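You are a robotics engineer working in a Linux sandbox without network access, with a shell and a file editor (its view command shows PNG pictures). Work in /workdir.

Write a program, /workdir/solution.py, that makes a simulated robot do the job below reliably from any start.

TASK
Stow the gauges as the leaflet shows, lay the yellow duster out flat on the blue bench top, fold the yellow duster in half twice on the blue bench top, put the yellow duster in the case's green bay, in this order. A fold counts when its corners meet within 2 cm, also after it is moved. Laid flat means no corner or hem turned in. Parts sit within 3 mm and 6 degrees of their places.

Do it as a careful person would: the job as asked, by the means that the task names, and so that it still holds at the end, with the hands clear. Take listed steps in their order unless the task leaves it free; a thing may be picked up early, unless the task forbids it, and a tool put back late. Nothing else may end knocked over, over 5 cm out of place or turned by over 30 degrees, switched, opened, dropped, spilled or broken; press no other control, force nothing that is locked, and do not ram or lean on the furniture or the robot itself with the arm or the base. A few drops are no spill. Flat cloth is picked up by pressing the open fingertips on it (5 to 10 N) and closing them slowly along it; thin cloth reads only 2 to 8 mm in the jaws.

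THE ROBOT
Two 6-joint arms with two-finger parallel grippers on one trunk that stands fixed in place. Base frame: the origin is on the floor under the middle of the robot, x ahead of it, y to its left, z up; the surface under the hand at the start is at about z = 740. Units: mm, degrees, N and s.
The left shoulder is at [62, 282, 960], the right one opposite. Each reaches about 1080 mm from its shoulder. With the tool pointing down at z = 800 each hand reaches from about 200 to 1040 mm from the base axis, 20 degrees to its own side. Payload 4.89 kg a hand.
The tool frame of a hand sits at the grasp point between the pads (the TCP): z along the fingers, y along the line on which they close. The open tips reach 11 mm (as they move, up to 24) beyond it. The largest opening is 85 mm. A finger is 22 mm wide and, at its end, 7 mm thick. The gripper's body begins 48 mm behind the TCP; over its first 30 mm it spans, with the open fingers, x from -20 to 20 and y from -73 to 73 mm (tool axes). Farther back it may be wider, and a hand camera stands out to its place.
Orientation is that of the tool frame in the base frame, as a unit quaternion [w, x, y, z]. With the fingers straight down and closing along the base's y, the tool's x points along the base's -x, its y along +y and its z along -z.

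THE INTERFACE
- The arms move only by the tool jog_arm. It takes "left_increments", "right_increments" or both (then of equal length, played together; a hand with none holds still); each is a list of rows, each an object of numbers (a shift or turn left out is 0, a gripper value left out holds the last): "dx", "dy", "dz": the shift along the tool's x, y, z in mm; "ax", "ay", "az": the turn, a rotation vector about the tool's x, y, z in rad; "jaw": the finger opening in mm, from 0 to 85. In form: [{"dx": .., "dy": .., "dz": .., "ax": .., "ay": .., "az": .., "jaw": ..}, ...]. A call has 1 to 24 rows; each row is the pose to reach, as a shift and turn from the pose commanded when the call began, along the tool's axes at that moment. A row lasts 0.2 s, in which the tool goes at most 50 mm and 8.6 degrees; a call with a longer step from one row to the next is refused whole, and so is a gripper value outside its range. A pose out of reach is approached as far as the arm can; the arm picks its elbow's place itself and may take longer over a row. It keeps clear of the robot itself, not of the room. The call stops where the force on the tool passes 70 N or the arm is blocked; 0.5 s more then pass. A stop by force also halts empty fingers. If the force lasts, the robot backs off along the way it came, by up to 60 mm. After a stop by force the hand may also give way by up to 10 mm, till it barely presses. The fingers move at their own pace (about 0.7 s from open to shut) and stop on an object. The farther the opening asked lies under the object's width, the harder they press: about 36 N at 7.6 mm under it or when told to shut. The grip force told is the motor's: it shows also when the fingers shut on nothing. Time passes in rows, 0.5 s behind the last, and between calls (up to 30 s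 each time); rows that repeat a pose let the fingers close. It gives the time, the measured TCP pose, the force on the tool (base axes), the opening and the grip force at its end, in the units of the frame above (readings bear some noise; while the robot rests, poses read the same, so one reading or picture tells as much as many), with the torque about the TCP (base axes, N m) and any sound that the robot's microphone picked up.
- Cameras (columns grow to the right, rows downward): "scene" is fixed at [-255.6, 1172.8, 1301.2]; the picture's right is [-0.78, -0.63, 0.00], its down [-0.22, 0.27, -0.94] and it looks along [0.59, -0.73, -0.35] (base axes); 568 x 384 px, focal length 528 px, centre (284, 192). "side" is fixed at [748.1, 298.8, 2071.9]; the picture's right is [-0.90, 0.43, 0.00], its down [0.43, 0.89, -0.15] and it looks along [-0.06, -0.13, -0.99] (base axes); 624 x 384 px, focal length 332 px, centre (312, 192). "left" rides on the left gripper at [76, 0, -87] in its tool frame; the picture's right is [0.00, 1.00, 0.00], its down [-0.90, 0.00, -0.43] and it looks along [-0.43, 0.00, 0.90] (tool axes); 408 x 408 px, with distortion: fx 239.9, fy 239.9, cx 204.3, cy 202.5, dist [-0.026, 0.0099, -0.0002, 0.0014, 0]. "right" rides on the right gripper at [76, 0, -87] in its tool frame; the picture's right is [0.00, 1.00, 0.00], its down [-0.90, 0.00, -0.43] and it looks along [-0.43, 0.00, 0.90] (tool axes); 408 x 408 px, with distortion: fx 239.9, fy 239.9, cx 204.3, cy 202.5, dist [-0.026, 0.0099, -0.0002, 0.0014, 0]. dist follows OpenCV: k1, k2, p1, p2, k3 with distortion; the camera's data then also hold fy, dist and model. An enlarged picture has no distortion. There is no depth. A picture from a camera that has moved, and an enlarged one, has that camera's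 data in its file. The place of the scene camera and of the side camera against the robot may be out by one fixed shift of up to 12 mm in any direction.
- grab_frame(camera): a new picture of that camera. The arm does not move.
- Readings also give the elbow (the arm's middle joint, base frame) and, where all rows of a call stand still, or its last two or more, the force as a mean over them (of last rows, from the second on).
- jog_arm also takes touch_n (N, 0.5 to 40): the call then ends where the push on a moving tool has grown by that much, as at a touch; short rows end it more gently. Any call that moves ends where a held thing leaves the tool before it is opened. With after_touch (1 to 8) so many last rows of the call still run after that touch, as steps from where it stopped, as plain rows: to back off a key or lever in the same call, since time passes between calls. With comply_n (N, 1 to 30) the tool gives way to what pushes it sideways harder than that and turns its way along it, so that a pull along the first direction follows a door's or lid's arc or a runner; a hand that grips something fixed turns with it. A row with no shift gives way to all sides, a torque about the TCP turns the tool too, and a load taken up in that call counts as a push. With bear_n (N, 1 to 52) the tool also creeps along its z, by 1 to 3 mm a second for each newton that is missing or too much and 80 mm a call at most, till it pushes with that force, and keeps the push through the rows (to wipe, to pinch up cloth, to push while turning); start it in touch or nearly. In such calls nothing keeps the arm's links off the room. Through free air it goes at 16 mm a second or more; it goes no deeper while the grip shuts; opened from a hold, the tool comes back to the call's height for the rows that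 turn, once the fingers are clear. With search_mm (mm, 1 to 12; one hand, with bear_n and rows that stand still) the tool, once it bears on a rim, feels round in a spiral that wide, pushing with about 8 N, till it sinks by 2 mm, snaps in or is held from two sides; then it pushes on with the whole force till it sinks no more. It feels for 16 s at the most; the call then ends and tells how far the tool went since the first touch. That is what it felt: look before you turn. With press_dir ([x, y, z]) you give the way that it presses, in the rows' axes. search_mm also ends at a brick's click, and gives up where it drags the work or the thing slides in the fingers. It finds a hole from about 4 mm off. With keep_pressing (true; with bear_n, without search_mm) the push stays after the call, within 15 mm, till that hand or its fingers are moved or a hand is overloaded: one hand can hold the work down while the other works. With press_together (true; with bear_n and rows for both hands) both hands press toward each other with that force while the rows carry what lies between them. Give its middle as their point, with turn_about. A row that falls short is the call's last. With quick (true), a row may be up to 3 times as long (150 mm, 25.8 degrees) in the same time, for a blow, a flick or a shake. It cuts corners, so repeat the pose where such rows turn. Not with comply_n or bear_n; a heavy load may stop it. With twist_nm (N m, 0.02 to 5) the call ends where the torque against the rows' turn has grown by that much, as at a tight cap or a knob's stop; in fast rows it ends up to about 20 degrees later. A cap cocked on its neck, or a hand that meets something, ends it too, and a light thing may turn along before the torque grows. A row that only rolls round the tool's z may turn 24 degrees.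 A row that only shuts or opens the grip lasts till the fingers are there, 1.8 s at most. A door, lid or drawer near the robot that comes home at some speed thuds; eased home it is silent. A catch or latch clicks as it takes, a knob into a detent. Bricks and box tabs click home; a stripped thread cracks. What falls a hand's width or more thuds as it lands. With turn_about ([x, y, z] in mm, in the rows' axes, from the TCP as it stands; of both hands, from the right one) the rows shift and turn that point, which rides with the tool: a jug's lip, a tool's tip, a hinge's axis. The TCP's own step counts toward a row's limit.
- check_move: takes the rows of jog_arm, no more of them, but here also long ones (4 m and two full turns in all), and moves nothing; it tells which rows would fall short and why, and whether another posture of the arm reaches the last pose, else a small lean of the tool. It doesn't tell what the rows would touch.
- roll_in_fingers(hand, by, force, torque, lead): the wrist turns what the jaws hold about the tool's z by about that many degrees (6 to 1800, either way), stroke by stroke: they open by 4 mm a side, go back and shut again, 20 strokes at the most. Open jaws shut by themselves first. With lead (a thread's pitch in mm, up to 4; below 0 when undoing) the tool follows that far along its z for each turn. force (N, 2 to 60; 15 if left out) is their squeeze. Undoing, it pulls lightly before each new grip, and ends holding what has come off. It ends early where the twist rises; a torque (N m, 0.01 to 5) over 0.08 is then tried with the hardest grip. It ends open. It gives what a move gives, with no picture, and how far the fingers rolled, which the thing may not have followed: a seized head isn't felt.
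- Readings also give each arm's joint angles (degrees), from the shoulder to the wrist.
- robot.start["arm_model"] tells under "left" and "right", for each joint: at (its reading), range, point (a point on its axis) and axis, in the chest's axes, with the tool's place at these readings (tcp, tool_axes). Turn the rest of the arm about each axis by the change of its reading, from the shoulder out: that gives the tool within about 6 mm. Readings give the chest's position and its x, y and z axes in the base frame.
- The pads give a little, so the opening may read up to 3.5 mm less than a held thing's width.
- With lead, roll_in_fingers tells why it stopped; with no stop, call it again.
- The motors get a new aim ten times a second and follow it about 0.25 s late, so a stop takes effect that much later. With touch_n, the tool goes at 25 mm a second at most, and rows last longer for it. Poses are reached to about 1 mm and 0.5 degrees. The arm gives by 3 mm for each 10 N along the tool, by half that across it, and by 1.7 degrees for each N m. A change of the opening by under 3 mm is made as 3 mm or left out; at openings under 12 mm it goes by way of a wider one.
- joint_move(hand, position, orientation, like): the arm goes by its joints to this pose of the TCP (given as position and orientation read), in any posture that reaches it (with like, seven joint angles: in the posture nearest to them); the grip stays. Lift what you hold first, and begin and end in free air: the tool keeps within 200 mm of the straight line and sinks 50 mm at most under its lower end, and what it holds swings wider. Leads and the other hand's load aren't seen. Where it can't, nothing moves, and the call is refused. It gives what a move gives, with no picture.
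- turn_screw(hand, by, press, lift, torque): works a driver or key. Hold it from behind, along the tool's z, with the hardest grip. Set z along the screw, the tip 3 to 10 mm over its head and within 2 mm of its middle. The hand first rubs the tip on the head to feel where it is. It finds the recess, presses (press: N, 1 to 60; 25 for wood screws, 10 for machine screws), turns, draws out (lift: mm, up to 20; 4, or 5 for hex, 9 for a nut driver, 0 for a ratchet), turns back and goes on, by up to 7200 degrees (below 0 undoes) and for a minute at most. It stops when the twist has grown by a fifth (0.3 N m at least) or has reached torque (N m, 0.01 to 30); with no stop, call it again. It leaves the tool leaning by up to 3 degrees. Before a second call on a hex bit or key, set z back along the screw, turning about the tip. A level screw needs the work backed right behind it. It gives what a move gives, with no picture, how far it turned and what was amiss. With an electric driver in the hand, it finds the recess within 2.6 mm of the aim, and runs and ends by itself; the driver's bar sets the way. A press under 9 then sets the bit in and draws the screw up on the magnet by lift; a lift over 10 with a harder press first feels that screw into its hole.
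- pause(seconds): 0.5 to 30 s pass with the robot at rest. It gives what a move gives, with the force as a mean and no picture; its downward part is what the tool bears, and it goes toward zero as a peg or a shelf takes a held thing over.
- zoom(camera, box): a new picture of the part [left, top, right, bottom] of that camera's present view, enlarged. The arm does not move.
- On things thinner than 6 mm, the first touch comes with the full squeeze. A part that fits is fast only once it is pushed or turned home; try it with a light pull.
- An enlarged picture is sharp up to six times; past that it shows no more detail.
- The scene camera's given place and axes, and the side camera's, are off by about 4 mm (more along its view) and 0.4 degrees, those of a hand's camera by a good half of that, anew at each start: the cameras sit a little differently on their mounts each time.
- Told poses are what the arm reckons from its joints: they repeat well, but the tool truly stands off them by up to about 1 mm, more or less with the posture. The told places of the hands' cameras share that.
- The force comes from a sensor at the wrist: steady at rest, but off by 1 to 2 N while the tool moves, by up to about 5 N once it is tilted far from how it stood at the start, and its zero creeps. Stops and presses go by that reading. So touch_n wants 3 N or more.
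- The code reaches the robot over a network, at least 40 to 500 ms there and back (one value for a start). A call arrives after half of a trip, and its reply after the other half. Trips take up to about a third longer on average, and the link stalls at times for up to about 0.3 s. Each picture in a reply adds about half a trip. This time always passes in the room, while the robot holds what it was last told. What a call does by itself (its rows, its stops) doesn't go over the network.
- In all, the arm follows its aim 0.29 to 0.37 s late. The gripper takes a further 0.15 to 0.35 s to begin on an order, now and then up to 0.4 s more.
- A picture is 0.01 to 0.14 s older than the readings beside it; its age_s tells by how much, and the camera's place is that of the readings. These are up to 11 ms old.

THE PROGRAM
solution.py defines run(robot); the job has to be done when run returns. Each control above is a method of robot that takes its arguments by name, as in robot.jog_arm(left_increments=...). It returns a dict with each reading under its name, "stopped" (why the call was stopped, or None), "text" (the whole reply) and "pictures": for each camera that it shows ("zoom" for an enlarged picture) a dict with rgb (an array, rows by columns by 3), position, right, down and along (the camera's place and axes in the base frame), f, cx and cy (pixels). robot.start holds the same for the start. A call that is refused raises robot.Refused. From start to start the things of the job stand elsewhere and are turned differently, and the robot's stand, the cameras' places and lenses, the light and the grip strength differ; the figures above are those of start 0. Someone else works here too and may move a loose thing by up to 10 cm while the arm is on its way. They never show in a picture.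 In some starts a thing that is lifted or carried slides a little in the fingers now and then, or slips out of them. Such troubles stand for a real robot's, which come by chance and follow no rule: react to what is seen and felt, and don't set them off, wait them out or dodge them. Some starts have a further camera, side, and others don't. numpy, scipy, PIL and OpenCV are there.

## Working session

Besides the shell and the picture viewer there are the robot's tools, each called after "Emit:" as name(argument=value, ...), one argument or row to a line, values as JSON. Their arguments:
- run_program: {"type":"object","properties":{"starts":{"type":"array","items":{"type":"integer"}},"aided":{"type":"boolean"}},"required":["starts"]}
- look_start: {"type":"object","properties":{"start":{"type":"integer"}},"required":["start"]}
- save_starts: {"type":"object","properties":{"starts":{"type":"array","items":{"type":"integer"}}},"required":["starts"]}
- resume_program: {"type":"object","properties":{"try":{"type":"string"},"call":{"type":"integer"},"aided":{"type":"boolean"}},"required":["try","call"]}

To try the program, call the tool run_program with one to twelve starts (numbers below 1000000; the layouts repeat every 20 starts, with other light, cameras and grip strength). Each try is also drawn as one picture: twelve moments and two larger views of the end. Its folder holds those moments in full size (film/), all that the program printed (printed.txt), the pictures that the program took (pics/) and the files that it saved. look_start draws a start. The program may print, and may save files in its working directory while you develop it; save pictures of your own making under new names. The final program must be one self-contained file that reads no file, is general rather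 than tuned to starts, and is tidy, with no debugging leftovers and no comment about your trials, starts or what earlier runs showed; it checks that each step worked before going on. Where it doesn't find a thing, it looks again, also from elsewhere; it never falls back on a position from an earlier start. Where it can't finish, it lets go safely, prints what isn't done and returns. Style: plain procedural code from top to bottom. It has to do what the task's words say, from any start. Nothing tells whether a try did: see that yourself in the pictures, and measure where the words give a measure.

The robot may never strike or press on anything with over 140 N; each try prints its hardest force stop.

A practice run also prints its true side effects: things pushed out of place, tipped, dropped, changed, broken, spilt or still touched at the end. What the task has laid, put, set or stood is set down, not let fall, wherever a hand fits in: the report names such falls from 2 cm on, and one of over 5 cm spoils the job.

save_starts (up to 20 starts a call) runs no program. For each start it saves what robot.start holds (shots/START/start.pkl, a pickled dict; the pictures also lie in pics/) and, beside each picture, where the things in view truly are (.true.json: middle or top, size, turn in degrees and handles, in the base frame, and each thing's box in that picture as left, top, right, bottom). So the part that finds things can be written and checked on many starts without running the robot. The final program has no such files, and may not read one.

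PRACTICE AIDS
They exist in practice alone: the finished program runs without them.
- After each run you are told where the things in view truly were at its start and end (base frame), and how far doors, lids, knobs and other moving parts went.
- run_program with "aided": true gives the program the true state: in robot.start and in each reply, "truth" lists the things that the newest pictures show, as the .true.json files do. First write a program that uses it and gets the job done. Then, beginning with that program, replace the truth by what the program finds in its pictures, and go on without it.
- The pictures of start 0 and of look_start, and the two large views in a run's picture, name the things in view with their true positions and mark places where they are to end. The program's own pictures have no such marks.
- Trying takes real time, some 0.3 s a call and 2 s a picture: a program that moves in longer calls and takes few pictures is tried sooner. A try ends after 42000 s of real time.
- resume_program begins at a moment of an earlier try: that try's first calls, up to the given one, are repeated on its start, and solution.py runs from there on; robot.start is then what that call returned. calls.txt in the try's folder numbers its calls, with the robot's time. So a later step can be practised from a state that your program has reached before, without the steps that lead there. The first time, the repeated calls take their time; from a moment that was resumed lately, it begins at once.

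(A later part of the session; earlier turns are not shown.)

```bash
cd /workdir && cat src/30_things.py src/40_survey.py src/45_room.py
```

```text
# ---------------------------------------------------------------- the things of the job
# The case's frame: origin on the bench under its middle, x toward the pockets, y to the left.

DECK = 22.0
CASE_HALF = np.array([170.0, 100.0])
BAY_MIDDLE = np.array([-71.5, 0.0])
BAY_HALF = 91.0
BAY_FLOOR = 10.0
BAY_WALL = 31.0
PEG_TOP = 35.0
LEAFLET_HALF = 210.0
LEAFLET_DEPTH = 195.0
LEAFLET_HEIGHT = 265.0
LEAFLET_LEAN = 0.5


def gauge(shape, radius, height, grip, tips, seats, foot):
    """grip: width in the jaws; tips: their height on it; foot: height of its underside when stowed."""
    return SimpleNamespace(shape=shape, radius=radius, height=height, grip=grip, tips=tips, seats=seats, foot=foot)


GAUGES = {
    "small plug": gauge("plug", 8.8, 44.0, 15.0, 25.0, [(147.0, 62.0)], 10.0),
    "middle plug": gauge("plug", 11.8, 44.0, 15.0, 25.0, [(147.0, 0.0)], 10.0),
    "large plug": gauge("plug", 14.8, 44.0, 15.0, 25.0, [(147.0, -62.0)], 10.0),
    "cylinder square": gauge("cylinder", 9.8, 46.0, 19.6, 22.0, [(101.0, -78.0)], 10.0),
    "vee block": gauge("vee", 22.8, 30.0, 28.0, 15.0, [(101.0, -34.0), (101.0, 34.0)], 10.0),
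    "small ring": gauge("ring", 17.0, 16.0, 34.0, 3.5, [(52.0, 64.0)], DECK),
    "middle ring": gauge("ring", 20.0, 16.0, 40.0, 3.5, [(52.0, 4.0)], DECK),
    "large ring": gauge("ring", 23.0, 16.0, 46.0, 3.5, [(52.0, -62.0)], DECK),
}
LEAFLET_STEPS = (("plug",), ("cylinder", "vee"), ("ring",))


def gauge_outline(name, view):
    """The edges of a standing gauge that show from the bearing view, in its own frame."""
    kind = GAUGES[name]
    radius = kind.radius
    if kind.shape == "ring":
        return np.vstack([arc(radius, 15.3), arc(radius - 7.45, 16.0), arc(radius - 10.0, 15.0, spacing=3.0),
                          arc(radius, 0.3, middle=view, half=55.0)])
    if kind.shape == "plug":
        return np.vstack([arc(6.0, 44.0), arc(7.5, 42.0, middle=view + 180, half=85.0, spacing=1.2),
                          flanks(7.5, 27.0, 42.0, view),
                          arc(radius, 21.2, middle=view, half=120.0 if radius > 10 else 95.0, spacing=1.2)])
    if kind.shape == "cylinder":
        return np.vstack([arc(radius, 45.0, middle=view + 180, half=88.0, spacing=1.0),
                          arc(9.4, 45.7, middle=view, half=80.0), flanks(radius, 4.0, 44.0, view),
                          arc(radius, 0.6, middle=view, half=70.0)])
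    edges = []
    for side in (1, -1):
        edges += [line((-18, 14 * side, 30), (18, 14 * side, 30)),
                  line((-18, 11.45 * side, 30), (18, 11.45 * side, 30), 3.0),
                  line((-18, 0.5 * side, 17.4), (18, 0.5 * side, 17.4), 4.0)]
        edges += [line((18 * end, 0.5 * side, 17.4), (18 * end, 11.45 * side, 30), 1.5) for end in (1, -1)]
    return np.vstack(edges)


def standing_outline(picture, name, pose, foot=0.0):
    view = bearing(picture["position"][:2] - pose[:2]) - pose[2]
    return placed(gauge_outline(name, view) + [0, 0, foot, 0, 0, 0], pose)


def case_outline(filled=()):
    """The deck's edges and those of its seats that are still empty."""
    edges = [line((170, -98, DECK), (170, 98, DECK), 3.0), line((20, -90, DECK), (20, 90, DECK), 4.0)]
    edges += [line((22, side, DECK), (168, side, DECK), 3.0) for side in (-100, 100)]
    for kind in GAUGES.values():
        for seat in kind.seats:
            if seat in filled:
                continue
            if kind.shape == "vee":
                corners = [(seat[0] + 14.4 * a, seat[1] + 18.4 * b, DECK) for a, b in ((1, 1), (1, -1), (-1, -1), (-1, 1))]
                edges += [line(corners[k - 1], corners[k]) for k in range(4)]
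            elif kind.shape == "ring":
                edges.append(arc(kind.radius - 10.2, 33.5, seat, spacing=3.0))
            else:
                edges.append(arc(kind.radius + 0.2, DECK, seat))
    return np.vstack(edges)


def on_case(rig, point):
    """A point of the case's frame in the base frame, seen from above."""
    return rig.case[:2] + spin(UP, rig.case[2])[:2, :2] @ np.asarray(point, float)


def case_corners(rig, margin=0.0):
    return np.array([on_case(rig, (CASE_HALF + margin) * signs) for signs in ((1, 1), (1, -1), (-1, -1), (-1, 1))])


def on_deck(rig):
    """The place, radius and height of each stowed gauge and each bare peg."""
    return [(on_case(rig, seat), kind.radius, kind.foot + kind.height) if seat in rig.filled
            else (on_case(rig, seat), kind.radius - 10.0, PEG_TOP)
            for kind in GAUGES.values() for seat in kind.seats if seat in rig.filled or kind.shape == "ring"]


def case_gaps(rig, xy):
    """How far each of the points lies outside the case, inside the bay, and beyond the deck's near edge."""
    local = (xy - rig.case[:2]) @ spin(UP, rig.case[2])[:2, :2]
    return (np.abs(local) - CASE_HALF).max(-1), BAY_HALF - np.abs(local - BAY_MIDDLE).max(-1), local[..., 0] - 20.0


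def leaflet_corners(rig, margin):
    """The corners of the leaflet's stand and of its upper edge; its pose is the middle of its lower edge."""
    top = LEAFLET_LEAN * LEAFLET_HEIGHT
    section = ((-margin / 2, 0.0), (LEAFLET_DEPTH + margin, 0.0), (top - margin, LEAFLET_HEIGHT + margin))
    corners = np.array([(x, side * (LEAFLET_HALF + margin), z) for x, z in section for side in (-1, 1)])
    return corners @ spin(UP, rig.leaflet[2]).T + at_height(rig.leaflet, BENCH)


def leaflet_gaps(rig, points):
    """How far each of the points is from the leaflet."""
    x, y, z = np.moveaxis((points - at_height(rig.leaflet, BENCH)) @ spin(UP, rig.leaflet[2]), -1, 0)
    return np.max([0.9 * (LEAFLET_LEAN * z - x), x - LEAFLET_DEPTH, np.abs(y) - LEAFLET_HALF, z - LEAFLET_HEIGHT], axis=0)


# ---------------------------------------------------------------- views from above

SPOT_LEVEL = BENCH + 25.0


def make_grid(low, high, cell):
    """A raster over the bench; its rows run along x, its columns along y."""
    xs, ys = (np.arange(a, b, cell) for a, b in zip(low, high))
    return SimpleNamespace(low=np.array(low, float), cell=cell, xy=np.stack(np.meshgrid(xs, ys, indexing="ij"), -1))


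def cell_of(grid, xy):
    return (np.asarray(xy, float) - grid.low) / grid.cell


def read_grid(grid, values, xy):
    cells = np.round(cell_of(grid, xy)).astype(int)
    return values[np.clip(cells[..., 0], 0, values.shape[0] - 1), np.clip(cells[..., 1], 0, values.shape[1] - 1)]


def polygon_mask(grid, corners):
    mask = np.zeros(grid.xy.shape[:2], np.uint8)
    cv2.fillConvexPoly(mask, cv2.convexHull(np.round(cell_of(grid, corners)[:, ::-1]).astype(np.int32)), 1)
    return mask > 0


def distance_to(grid, mask):
    return np.minimum(cv2.distanceTransform((~mask).astype(np.uint8), cv2.DIST_L2, 5), 1e4) * grid.cell


def largest(mask):
    labels, count = ndimage.label(mask)
    return labels == 1 + np.bincount(labels[mask] - 1).argmax() if count else mask


def near_edge(grid, mask):
    """The mask's point nearest to the robot in each of its columns."""
    return grid.xy[mask.argmax(0), np.arange(mask.shape[1])][mask.any(0)]


def fit_rectangle(points):
    """Middle, sides and the bearing of the first side of the smallest rectangle round the points."""
    middle, sides, angle = cv2.minAreaRect(points.astype(np.float32))
    return np.array(middle), np.array(sides), angle


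def from_above(picture, grid, z):
    """The picture laid on the plane at height z, and where that is not hidden by the hand."""
    points = np.dstack([grid.xy, np.full(grid.xy.shape[:2], z)])
    pixels = project(picture, points).astype(np.float32)
    rays = points - picture["position"]
    depth = np.maximum(rays @ picture["along"], 1.0)
    x, y = rays @ picture["right"] / depth, rays @ picture["down"] / depth
    free = y < -0.08 if picture.get("shut") else (y < 0.11) | ((np.abs(x) < 0.28) & (y < 0.6))
    seen = free & (pixels.min(2) > 1) & (pixels.max(2) < picture["rgb"].shape[0] - 2) & (np.hypot(x, y) < 1.3)
    return cv2.remap(picture["rgb"], pixels, None, cv2.INTER_LINEAR), seen


def on_spot_level(picture, points):
    """Where the points show in the picture when that is laid on the plane at SPOT_LEVEL."""
    eye = picture["position"]
    return eye[:2] + (points[:, :2] - eye[:2]) * (eye[2] - SPOT_LEVEL) / np.maximum(eye[2] - points[:, 2:], 10.0)


def silhouette(picture, grid, corners):
    return polygon_mask(grid, on_spot_level(picture, corners))


def tints(image):
    """How much bluer than red, and how much greener than red, each pixel is."""
    red, green, blue = np.moveaxis(np.log(cv2.GaussianBlur(image, (0, 0), 0.7).astype(np.float32) + 12.0), 2, 0)
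    return blue - red, green - red


def is_yellow(image):
    blueness, greenness = tints(image)
    return (greenness - blueness > 0.55) & (greenness > -0.3) & (blueness < -0.5)


def is_green(image):
    blueness, greenness = tints(image)
    return (greenness > 0.2) & (greenness - blueness > 0.05)


def is_wooden(image):
    return (tints(image)[0] < -0.2) & ~is_yellow(image)


def is_blue(image):
    blueness, greenness = tints(image)
    bluish = (blueness > 0.1) & (blueness - greenness > 0.02) & (greenness > 0.03)
    if not bluish.any():
        return bluish
    return bluish & (blueness > 0.33 * np.median(blueness[bluish])) \
        & (image[..., 2] > 0.3 * np.median(image[..., 2][bluish]))


def vote(views, test):
    """For each cell, the share of the views from above that show it with this colour."""
    return sum(test(image * seen[..., None]) & seen for image, seen in views) / np.maximum(sum(seen for _, seen in views), 1)


# ---------------------------------------------------------------- finding things

def map_bench(rig, views):
    """Notes where the bench top is, and where the duster and other things cover it; tells whether it shows."""
    grid = rig.grid
    blue, yellow = vote(views, is_blue), vote(views, is_yellow)
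    bare = ndimage.binary_opening(blue > 0.4, iterations=10)
    bay = ndimage.binary_opening(vote(views, is_green) > 0.5, iterations=10)
    bare &= largest(bare | (distance_to(grid, bay) < 60))
    if bare.sum() * grid.cell ** 2 < 2e5:
        return False
    rig.front = float(np.percentile(near_edge(grid, bare)[:, 0], 35.0))
    rig.bench = polygon_mask(grid, grid.xy[bare & ~ndimage.binary_erosion(bare)]) & (grid.xy[..., 0] >= rig.front)
    rig.open_bench = distance_to(grid, ~rig.bench) > 6
    rig.duster_area = largest(ndimage.binary_opening((yellow > 0.4) & rig.bench, iterations=3))
    rig.covered = rig.bench & (blue < 0.2) & (yellow == 0) & np.any([seen for _, seen in views], axis=0)
    return True


def spot_case(rig, views):
    """The case's rough pose (x, y, yaw), from its green bay and the wood round it, or None."""
    grid = rig.grid
    bay = largest(ndimage.binary_opening((vote(views, is_green) > 0.5) & rig.bench, iterations=6))
    if bay.sum() * grid.cell ** 2 < 15000:
        return None
    wood = vote(views, is_wooden) * rig.bench
    middle, _, angle = fit_rectangle(grid.xy[bay])
    probes = np.stack(np.meshgrid(np.arange(110.0, 220.0, 10.0), np.arange(-80.0, 81.0, 10.0)), -1).reshape(-1, 2)
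    yaw = max((angle + 90.0 * k for k in range(4)),
              key=lambda turn: read_grid(grid, wood, middle + probes @ spin(UP, turn)[:2, :2].T).mean())
    return np.r_[middle - BAY_MIDDLE[0] * heading(yaw), wrap(yaw)]


def spot_leaflet(rig):
    """The leaflet's pose (x, y, yaw), from the bench that it covers, or None."""
    grid = rig.grid
    covered = ndimage.binary_closing(rig.covered & ~polygon_mask(grid, case_corners(rig, 8.0)), iterations=2)
    edge = near_edge(grid, largest(ndimage.binary_opening(covered, np.ones((16, 16)))))
    if len(edge) < 110:
        return None
    yaw = np.median([bearing(after - before) for before, after in zip(edge, edge[80:])]) - 90.0
    depth = edge @ heading(yaw)
    across = edge[np.abs(depth - np.median(depth)) < 10] @ heading(yaw + 90.0)
    middle = (across.min() + across.max()) / 2
    return np.r_[(np.median(depth) - 4.0) * heading(yaw) + middle * heading(yaw + 90.0), yaw]


def new_spot(xy, red, slant=0.0):
    """A loose thing; misses counts the attempts at it that came to nothing."""
    return SimpleNamespace(xy=np.array(xy[:2]), red=red, name=None, yaw=0.0, stands=False, misses=0, slant=slant)


def odd_patches(rig, picture, grid):
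    """Where the picture shows something that is neither bench, case, leaflet, duster nor stowed gauge,
    where that is red, and where the picture reaches; all on the plane at SPOT_LEVEL."""
    image, seen = from_above(picture, grid, SPOT_LEVEL)
    eye = picture["position"]
    box = np.array([at_height(corner, BENCH + top) for corner in case_corners(rig, 3.0) for top in (0.0, BAY_WALL)])
    case, known = silhouette(picture, grid, box), silhouette(picture, grid, leaflet_corners(rig, 8.0))
    for xy, radius, top in on_deck(rig):
        known |= silhouette(picture, grid, np.vstack([arc(radius + 3.0, BENCH + z, xy)[:, :3] for z in (DECK, top)]))
    known |= distance_to(grid, distance_to(grid, ndimage.binary_opening(is_yellow(image), iterations=3)) > 30) > 24
    beneath = eye[:2] + (grid.xy - eye[:2]) * (eye[2] - BENCH) / (eye[2] - SPOT_LEVEL)
    usable = seen & ~known & read_grid(rig.grid, rig.open_bench, beneath)
    blueness, greenness = tints(image)
    bare, wooden = usable & ~case, case & seen & is_wooden(image)
    filled = np.where(bare, blueness, np.median(blueness[bare]) if bare.any() else 0.6)
    usual = cv2.medianBlur(np.clip(filled * 160, 0, 255).astype(np.uint8), int(45 / grid.cell) * 2 + 1) / 160.0
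    if wooden.any():
        wooden = blueness < max(np.median(blueness[wooden]) + 0.3, -0.25)
    red = usable & (greenness < -0.6)
    odd = red | usable & (blueness < 0.55 * usual - 0.03) & ~(case & ndimage.binary_dilation(wooden | is_green(image), iterations=2))
    odd = ndimage.binary_closing(ndimage.binary_opening(odd), iterations=int(round(3 / grid.cell)))
    return ndimage.binary_opening(ndimage.binary_fill_holes(odd), iterations=int(round(3 / grid.cell))), red, seen


def spot_gauges(rig, picture, grid):
    """The small loose things that the picture shows on the bench or on the case."""
    odd, red, seen = odd_patches(rig, picture, grid)
    eye = picture["position"]
    labels, count = ndimage.label(odd)
    border = distance_to(grid, ~seen) < 3 * grid.cell
    spots = []
    for label in range(1, count + 1):
        blob = labels == label
        area = blob.sum() * grid.cell ** 2
        if 110 < area < 4500 and np.ptp(grid.xy[blob], axis=0).max() < 95 and not (blob & border).any():
            is_red = (blob & red).sum() * grid.cell ** 2 > 70
            middle = grid.xy[blob & red if is_red else blob].mean(0)
            height = BENCH + (38.0 if is_red else 16.0 if area > 800 else 30.0)
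            middle = eye[:2] + (middle - eye[:2]) * (eye[2] - height) / (eye[2] - SPOT_LEVEL)
            spots.append(new_spot(middle, is_red, length(middle - eye[:2]) / (eye[2] - SPOT_LEVEL)))
            spots[-1].misses = int(read_grid(rig.grid, rig.duster_area, middle))
    return spots


def merge_spots(spots):
    """One spot for each thing: the one seen most nearly from above."""
    kept = []
    for spot in sorted(spots, key=lambda spot: spot.slant):
        twins = [known for known in kept if length(spot.xy - known.xy) < 27]
        if twins:
            twins[0].red |= spot.red
        else:
            kept.append(spot)
    return kept


def read_survey(rig, pictures):
    """Finds the bench, the case, the leaflet and the loose things in the pictures; tells whether it did."""
    if not map_bench(rig, [from_above(picture, rig.grid, BENCH) for picture in pictures]):
        return False
    case = spot_case(rig, [from_above(picture, rig.grid, BENCH + DECK) for picture in pictures])
    if case is None:
        return False
    rig.case = case
    leaflet = spot_leaflet(rig)
    if leaflet is None:
        return False
    rig.leaflet = leaflet
    grid = make_grid((280.0, -680.0), (1100.0, 680.0), 1.5)
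    rig.loose = merge_spots([spot for picture in pictures for spot in spot_gauges(rig, picture, grid)])
    return True


def survey(rig, shift):
    """Looks the bench over with both hands' cameras; shift moves the points of view."""
    lift(rig, HANDS, 1060.0)
    jaws = {hand: None if gripping(rig, hand) else 85.0 for hand in HANDS}
    rows = ((470.0, 10.0), (610.0, 5.0), (745.0, -3.0))
    pictures = []
    for (x, pitch), sides in [(row, (450, -130)) for row in rows] + [(row, (130, -430)) for row in rows[::-1]]:
        turn = downward(0.0, pitch)
        follow(rig, {hand: [(np.array([x - abs(shift) / 2, y + shift, 1160.0]) - turn @ CAMERA_AT, turn, jaws[hand])]
                     for hand, y in zip(HANDS, sides)})
        pictures += [take_frame(rig, hand) for hand in HANDS]
    return read_survey(rig, pictures)


def identify(picture, spot):
    """Fits the gauges' outlines round the spot; gives the name and pose of the one that fits, or None."""
    field = edge_field(picture, 1.3)
    best = (0.0, None, None)
    for name, kind in GAUGES.items():
        if (kind.shape == "plug") != spot.red:
            continue
        turns = kind.shape == "vee"
        _, pose = search(picture, field, lambda pose: standing_outline(picture, name, pose), spot.xy, 14.0,
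                         1.0 if turns else 0.5, np.arange(0.0, 180.0, 4.0) if turns else [0.0])
        outline = gauge_outline(name, bearing(picture["position"][:2] - pose[:2]) - pose[2])
        pose, _ = refine([picture], lambda x: [(picture, placed(outline, x * [1, 1, turns]))], pose, (3.0, 1.5))
        score = match(picture, field, placed(outline, pose))[0]
        if score > best[0]:
            best = (score, name, pose)
    note("identify", spot.xy, best)
    if best[0] <= 0.73: show("unknown", picture)  # DEBUG
    return best[1:] if best[0] > 0.73 else None


# ---------------------------------------------------------------- keeping clear

def hand_hull(jaw):
    """Points on the outside of the hand at this opening, in the tool's frame."""
    sections = ((0, 11, 0), (0, 11, 7), (12, 11, 0), (12, 11, 8), (25, 11, 11), (36, 14, 22), (50, 18, 36), (75, 20, 45))
    points = [(x * wide, side * (jaw / 2 + out), tip_reach(jaw) - back)
              for back, wide, out in sections for x in (-1, 0, 1) for side in (-1, 1)]
    return np.array(points + [(x, y, -95.0) for x in (-45, 60, 100) for y in (-45, 0, 45)] + [(-45, 0, -200.0)], float)


def room_round(rig, points, apart_from=None):
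    """The least gap between the points and whatever stands as high as they are."""
    xy, height = points[:, :2], points[:, 2] - BENCH
    outside, in_bay, on_top = case_gaps(rig, xy)
    obstacles = [(-99.0, 0.0), (outside, BAY_FLOOR), (np.maximum(outside, in_bay), DECK),
                 (np.max([outside, in_bay, on_top], axis=0), BAY_WALL + 2.0)]
    posts = [(spot.xy, GAUGES[spot.name].radius, GAUGES[spot.name].height) if spot.stands
             else (spot.xy, 17.0 if spot.red else 24.0, 46.0) for spot in rig.loose if spot is not apart_from]
    obstacles += [(np.hypot(*(xy - middle).T) - radius, top + 3.0) for middle, radius, top in posts + on_deck(rig)]
    return float(np.min([np.where(height < top + 0.8, gap, 99.0) for gap, top in obstacles] + [leaflet_gaps(rig, points)]))


def round_the_leaflet(rig, start, end, jaw):
    """Places to pass on the way between two poses, so that the hand and its load keep off the leaflet."""
    hull = np.vstack([hand_hull(jaw), [(x, y, 50.0) for x in (-20, 20) for y in (-20, 20)]])
    shares = np.linspace(0.0, 1.0, 21)[:, None, None]
    way = (1 - shares) * (start[0] + hull @ start[1].T) + shares * (end[0] + hull @ end[1].T)
    gaps = leaflet_gaps(rig, way).min(1)
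    if gaps.min() > min(20.0, gaps[0], gaps[-1]) - 1.0:
        return []
    ahead = at_height(heading(rig.leaflet[2]), 0.0)
    return [place - max((place[:2] - rig.leaflet[:2]) @ ahead[:2] + 55.0, 0.0) * ahead for place in (start[0], end[0])]


def travel(rig, hand, place, turn, jaw=None, step=42.0):
    """Goes to the pose by way of the higher of its height and the present one; tells what stopped it."""
    here, frame = position(rig, hand), axes(rig, hand)
    level = max(place[2], min(here[2], place[2] + 60.0))
    start, end = in_reach(hand, at_height(here, max(here[2], level)), frame), in_reach(hand, at_height(place, level), turn)
    passes = round_the_leaflet(rig, (start, frame), (end, turn), max(opening(rig, hand), jaw or 0.0))
    route = [(start, frame, None)] if start[2] > here[2] + 10 else []
    route += [(point, lie, jaw) for point, lie in zip(passes, (frame, turn))]
    route += [(end, turn, jaw)] if level > place[2] + 10 else []
    return follow(rig, {hand: route + [(place, turn, jaw)]}, step)


def insist(stopped):
    if stopped:
        raise Stuck("an arm did not get through: " + stopped)


def park(rig, hand):
    """Takes a hand up and back to its own side."""
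    place = np.array([470.0, 1.1 * ARM_BASE[hand][1], 1040.0])
    if length(position(rig, hand) - place) > 15:
        lift(rig, [hand], 880.0)
        insist(travel(rig, hand, place, downward()))


def go_to(rig, hand, place, turn, jaw=None):
    """Like travel, with the other hand out of the way, for a way that has to be free."""
    park(rig, other(hand))
    insist(travel(rig, hand, place, turn, jaw))
```

```bash
cd /workdir && cat src/50_gauges.py
```

```text
# ---------------------------------------------------------------- handling standing gauges

CARRY = 68.0


def unhidden(rig, picture, model, pose, below_tcp):
    """The part of the case's outline that shows in the picture in front of the right hand and what it holds."""
    frame, origin = axes(rig, "right"), position(rig, "right")
    outline = placed(model, pose)[:, :3]
    eye, points = frame.T @ (picture["position"] - origin), (outline - origin) @ frame
    crossing = eye + (points - eye) * (below_tcp - eye[2]) / (points[:, 2:] - eye[2])
    pixels = project(picture, outline)
    return model[(crossing[:, 0] > 26) & (pixels.min(1) > 6) & (pixels.max(1) < picture["rgb"].shape[0] - 7)]


def fit_case(rig, picture, span, least, below_tcp=0.0):
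    """The case's pose in the picture, looked for within span of where it was; None if less than least fits."""
    shown = unhidden(rig, picture, case_outline(rig.filled), rig.case, below_tcp)
    if len(shown) < 50:
        return None
    _, pose = search(picture, edge_field(picture, 1.3), lambda pose: placed(shown, pose), rig.case, span, 1.0,
                     rig.case[2] + np.arange(-0.4, 0.41, 0.1) * span)
    pose, share = refine([picture], lambda pose: [(picture, placed(shown, pose))], pose)
    if share < 0.8 and least > 0.5: show("case", picture, placed(shown, pose))  # DEBUG
    note("case", pose, share, len(shown))
    return pose if share > least else None


def calibrate(rig):
    """Finds how the right camera truly sits on its hand, from three views of the empty deck."""
    pictures, outlines, pixels = [], [], []
    for yaw, offset, height in ((-70.0, (95.0, 30.0), 190.0), (0.0, (125.0, 0.0), 150.0), (70.0, (95.0, -30.0), 190.0)):
        go_to(rig, "right", at_height(on_case(rig, offset), BENCH + height), downward(yaw), 85.0)
        picture = take_closeup(rig, "right", at_height(on_case(rig, (95.0, 0.0)), BENCH + DECK), 125.0)
        pose = fit_case(rig, picture, 12.0, 0.3)
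        if pose is None:
            return False
        pictures.append(picture)
        outlines.append(unhidden(rig, picture, case_outline(), pose, 0.0))
        pixels.append(project(picture, placed(outlines[-1], pose)[:, :3]))

    def views_of(values):
        return [(corrected(picture, values[3:]), placed(outline, values[:3]))
                for picture, outline in zip(pictures, outlines)]

    def misses(values):
        return np.concatenate([(project(picture, outline[:, :3]) - seen).ravel() for (picture, outline), seen
                               in zip(views_of(values), pixels)] + [values[3:] * [2, 2, 2, 20, 20, 20]])

    values = least_squares(misses, np.r_[pose, np.zeros(6)]).x
    values, share = refine(pictures, views_of, values, (3.5, 2.5, 1.5), np.array([0, 0, 0, 0.2, 0.2, 0.2, 6, 6, 6]))
    note("calibration", values, share)
    if share < 0.75:
        return False
    rig.case, rig.camera_fix["right"] = values[:3], values[3:]
    return True


def find_everything(rig):
    for _ in range(4):
        shift = (0.0, 45.0, -45.0)[rig.surveys % 3]
        rig.surveys += 1
        if survey(rig, shift) and (rig.camera_fix["right"].any() or calibrate(rig)):
            note("survey", rig.front, rig.case, rig.leaflet, len(rig.loose))
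            return
    raise Stuck("the case and its leaflet were not found")


def relocate_case(rig):
    """Makes sure that the case still stands where it was."""
    go_to(rig, "right", at_height(on_case(rig, (110.0, 0.0)), BENCH + 190.0), downward(), 85.0)
    picture = take_closeup(rig, "right", at_height(on_case(rig, (95.0, 0.0)), BENCH + DECK), 135.0)
    pose = fit_case(rig, picture, 8.0, 0.5)
    if pose is None:
        find_everything(rig)
    else:
        rig.case = pose


def plan_grip(rig, spot):
    """The roomiest way to take a standing gauge; the right hand, upright, where it can."""
    kind = GAUGES[spot.name]
    if kind.shape == "vee":
        ways = [(wrap(spot.yaw + turn, 180.0), width) for turn, width in ((0.0, 28.0), (90.0, 36.0))]
    else:
        ways = [(turn, kind.grip) for turn in np.arange(-90.0, 91.0, 15.0)]
    grips = []
    for hand in HANDS:
        for pitch in (0.0, -12.0, -24.0):
            for yaw, width in ways:
                turn = downward(yaw, pitch)
                tips = BENCH + kind.tips + 11.0 * np.sin(np.radians(-pitch))
                place = at_height(spot.xy, tips) - turn[:, 2] * tip_reach(width)
                room = room_round(rig, place + hand_hull(width + 10.0) @ turn.T, spot)
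                direct = hand == "right" and pitch == 0.0
                merit = 3 * min(room, 4.0) + min(room, 12.0) + 14 * direct + pitch / 8 - abs(yaw) / 45 - 3 * (width > kind.grip)
                if stretch(hand, place + CARRY * UP, turn) < 0.965 and room > -3.0:
                    grips.append(SimpleNamespace(name=spot.name, hand=hand, place=place, turn=turn, width=width,
                                                 direct=direct, fallen=False, pitch=pitch, yaw=yaw, merit=merit))
    return max(grips, key=lambda grip: grip.merit, default=None)


def hover_over(rig, xy):
    """Brings a hand's camera as nearly over this point as it goes; gives that hand."""
    options = [(length((back, side)) + 90.0 * (hand == "left"), hand, at_height(xy + (-back, side), BENCH + 140.0))
               for hand in HANDS for back in np.arange(0.0, 301.0, 15.0) for side in (0.0, -30.0, 30.0)]
    for _, hand, place in sorted(options, key=lambda option: option[0]):
        if stretch(hand, place, downward()) < 0.965 and leaflet_gaps(rig, place + hand_hull(85.0) @ downward().T).min() > 18:
            go_to(rig, hand, place, downward(), 85.0)
            return hand
    return None


def forget(rig, spot):
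    rig.loose = [known for known in rig.loose if known is not spot]


def inspect(rig, spot):
    """Looks closely at a loose thing and at what lies round it; tells whether it is there."""
    hand = hover_over(rig, spot.xy)
    for radius in (75.0, 150.0) if hand else ():
        picture = take_closeup(rig, hand, at_height(spot.xy, BENCH + 20), radius)
        seen = spot_gauges(rig, picture, make_grid(spot.xy - radius, spot.xy + radius, 1.0))
        rest = [known for known in rig.loose if known is not spot]
        fresh = [new for new in seen if all(length(new.xy - known.xy) > 20 for known in rest)]
        fresh.sort(key=lambda new: length(new.xy - spot.xy))
        rig.loose += fresh[1:]
        if not fresh:
            continue
        moved = length(fresh[0].xy - spot.xy) > 25
        spot.xy, spot.red = fresh[0].xy, fresh[0].red
        if moved or radius > 75.0:
            hand = hover_over(rig, spot.xy) or hand
            picture = take_closeup(rig, hand, at_height(spot.xy, BENCH + 20), 75.0)
        found = case_gaps(rig, spot.xy)[0] > 0 and identify(picture, spot)
        spot.stands = bool(found) and found[0] in unstowed(rig)
        if spot.stands:
            spot.name, spot.xy, spot.yaw = found[0], found[1][:2], found[1][2]
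        return True
    note("nothing at", spot.xy)
    return False


def in_grip(rig, held):
    return abs(opening(rig, held.hand) - held.width + 0.5) < 2.5


def see_held(rig, held, play):
    """Measures how the gauge sits in the fingers, and tells whether it shows there.

    One that seems to have moved across them by more than play has slid along them."""
    kind, hand = GAUGES[held.name], held.hand
    origin, frame = position(rig, hand), axes(rig, hand)
    picture = take_closeup(rig, hand, origin + frame @ (held.foot + held.lie[:, 2] * (kind.height - 8.0)), 42.0)
    model = gauge_outline(held.name, bearing(held.lie.T @ (CAMERA_AT - held.foot)))
    model = np.hstack([model[:, :3] @ held.lie.T + held.foot, model[:, 3:] @ held.lie.T])
    model = model[(np.abs(model[:, 1]) < held.width / 2 - 1.2) | (model[:, 0] > 16)]
    field = edge_field(picture, 2.0)

    def shifted(shift):
        return np.hstack([(model[:, :3] + shift) @ frame.T + origin, model[:, 3:] @ frame.T])

    def fitted(forward, down, stiffness):
        shifts = np.stack(np.meshgrid(forward, np.arange(-3.0, 3.1, 0.5), down), -1).reshape(-1, 3)
        start = shifts[match(picture, field, shifted(np.zeros(3)), shifts @ frame.T).argmax()]
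        return refine([picture], lambda shift: [(picture, shifted(shift))], start, (6.0, 4.0, 2.5), np.array(stiffness))[0]

    shift = fitted(np.arange(-8.0, 8.1, 0.4), 0.0, (0.02, 0.02, 50.0))
    if abs(shift[0]) > play:
        note("  rigid", shift)
        shift = fitted(0.0, np.arange(-12.0, 14.1, 0.5), (50.0, 0.02, 0.02))
        show("held", picture, shifted(shift))
    score = match(picture, field, shifted(shift))[0]
    note("held", held.name, "w", opening(rig, hand), shift, score)
    if score > 0.45:
        held.foot = held.foot + shift
    return score > 0.45


def close_on(rig, held, height):
    """Comes down on the gauge from this far above and grips it; goes back up unless it then has it."""
    hand, above = held.hand, held.place + height * UP
    go_to(rig, hand, above, held.turn, held.width + 10.0)
    move(rig, hand, held.place, held.turn, step=5.0, touch_n=4.0)
    if position(rig, hand)[2] < held.place[2] + 3.0:
        set_jaws(rig, [hand], held.width - 9.0)
        if in_grip(rig, held):
            return True
    note("GRIP FAILED", opening(rig, hand), position(rig, hand) - held.place, rig.reading["stopped"])
    set_jaws(rig, [hand], held.width + 10.0)
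    move(rig, hand, above, held.turn)
    return False


def take_gauge(rig, spot):
    """Grips the standing gauge and lifts it; gives what is held, or None."""
    held = plan_grip(rig, spot)
    note("grip", spot.name, held and (held.hand, held.yaw, held.pitch, held.width, held.merit))
    if held is None or not close_on(rig, held, 54.0 - GAUGES[spot.name].tips):
        return None
    origin, frame = position(rig, held.hand), axes(rig, held.hand)
    held.foot = frame.T @ (at_height(spot.xy, BENCH) - origin) * [1, 0, 1]
    held.lie = frame.T @ spin(UP, held.yaw + 90.0 * (held.width > GAUGES[held.name].grip))
    held.direct &= see_held(rig, held, 99.0)
    forget(rig, spot)
    move(rig, held.hand, origin + CARRY * UP, held.turn, step=25.0)
    return held


def pose_for(held, foot, wanted=None):
    """The tool's pose that stands the held gauge upright on this point; a vee block lies along the wanted bearing."""
    yaw = bearing((downward(0.0, held.pitch) @ held.lie)[:, 0])
    if wanted is not None and GAUGES[held.name].shape == "vee":
        favoured = np.copysign(30.0, held.yaw)
        yaw += favoured + wrap(wanted - yaw - favoured, 180.0)
    turn = spin(UP, yaw) @ held.lie.T
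    return foot - turn @ held.foot, turn


def let_go(rig, held):
    set_jaws(rig, [held.hand], held.width + 7.0)
    lift(rig, [held.hand], BENCH + 100.0)


def free_pose(rig, held):
    """The tool's pose that puts the held gauge on a bare place of the bench, within easy reach."""
    grid, hand = rig.grid, held.hand
    gap = distance_to(grid, ~rig.bench | rig.duster_area | polygon_mask(grid, case_corners(rig))
                      | polygon_mask(grid, leaflet_corners(rig, 0.0)[:, :2]))
    for spot in rig.loose:
        gap = np.minimum(gap, np.linalg.norm(grid.xy - spot.xy, axis=2) - 24.0)
    reach = {each: np.linalg.norm(grid.xy - ARM_BASE[each], axis=2) for each in HANDS}
    beyond = np.abs(reach[hand] - 580.0) - 100.0 if held.fallen else np.maximum(reach[hand], reach["right"]) - 850.0
    merit = np.minimum(gap, 70.0) - np.maximum(beyond, 0.0) - 0.03 * np.linalg.norm(grid.xy - position(rig, hand)[:2], axis=2)
    places = grid.xy[::6, ::6].reshape(-1, 2)[np.argsort(-merit[::6, ::6].ravel())[:200]]
    poses = [pose_for(held, at_height(xy, BENCH)) for xy in places]
    return max(poses, key=lambda pose: min(room_round(rig, pose[0] + hand_hull(held.width + 7.0) @ pose[1].T), 12.0))


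def set_down(rig, held):
    """Puts the held gauge down on a free place; notes where it is, also if it fell on the way."""
    hand = held.hand
    if in_grip(rig, held):
        place, turn = free_pose(rig, held)
        if not travel(rig, hand, place + CARRY * UP, turn, step=35.0):
            move(rig, hand, place + 20.0 * UP, turn)
    foot = position(rig, hand) + axes(rig, hand) @ held.foot
    if in_grip(rig, held):
        move(rig, hand, position(rig, hand) - (foot[2] - BENCH + 10.0) * UP, step=2.5, touch_n=4.0)
    note("set down" if in_grip(rig, held) else "LOST", held.name, foot, position(rig, hand)[2], opening(rig, hand), rig.reading["stopped"])
    rig.loose.append(new_spot(foot, GAUGES[held.name].shape == "plug"))
    rig.loose[-1].name = held.name
    let_go(rig, held)


def sight_seat(rig, held, seat):
    """Holds the gauge over the deck and measures both; tells whether it did."""
    for span in (4.0, 12.0):
        lookout = seat if held.width == GAUGES["vee block"].grip else (max(seat[0], 125.0), seat[1])
        place, turn = pose_for(held, at_height(on_case(rig, lookout), BENCH + CARRY), rig.case[2] + 90.0)
        if travel(rig, "right", place, turn, step=35.0) or not in_grip(rig, held) or not see_held(rig, held, 1.4):
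            return False
        picture = take_closeup(rig, "right", at_height(place + 60.0 * turn[:, 0], BENCH + DECK), 95.0)
        pose = fit_case(rig, picture, span, 0.7, held.foot[2])
        if pose is not None:
            rig.case = pose
            return True
        if span < 12.0:
            find_everything(rig)
    return False


def insert(rig, held):
    """Carries the held gauge to its seat and puts it in; tells whether it is home."""
    kind = GAUGES[held.name]
    seat = next(seat for seat in kind.seats if seat not in rig.filled)
    for _ in range(2):
        if not in_grip(rig, held) or not sight_seat(rig, held, seat):
            break
        home, turn = pose_for(held, at_height(on_case(rig, seat), BENCH + kind.foot), rig.case[2] + 90.0)
        entry = home + 16.0 * UP
        if follow(rig, {"right": [(at_height(home, position(rig, "right")[2]), turn, None), (entry, turn, None)]}, 20.0):
            note("ENTRY", rig.reading["stopped"], position(rig, "right") - entry)
            continue
        settle(rig, "right", entry, turn)
        move(rig, "right", home - 3.0 * UP, turn, step=1.6, touch_n=11.0)
        note("push", position(rig, "right") - home, rig.reading["right_ft_force"], rig.reading["stopped"] and "stop")
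        if position(rig, "right")[2] < home[2] + 2.5 and in_grip(rig, held):
            let_go(rig, held)
            rig.filled.append(seat)
            return True
        move(rig, "right", position(rig, "right") + 8.0 * UP, step=4.0)
    return False
```

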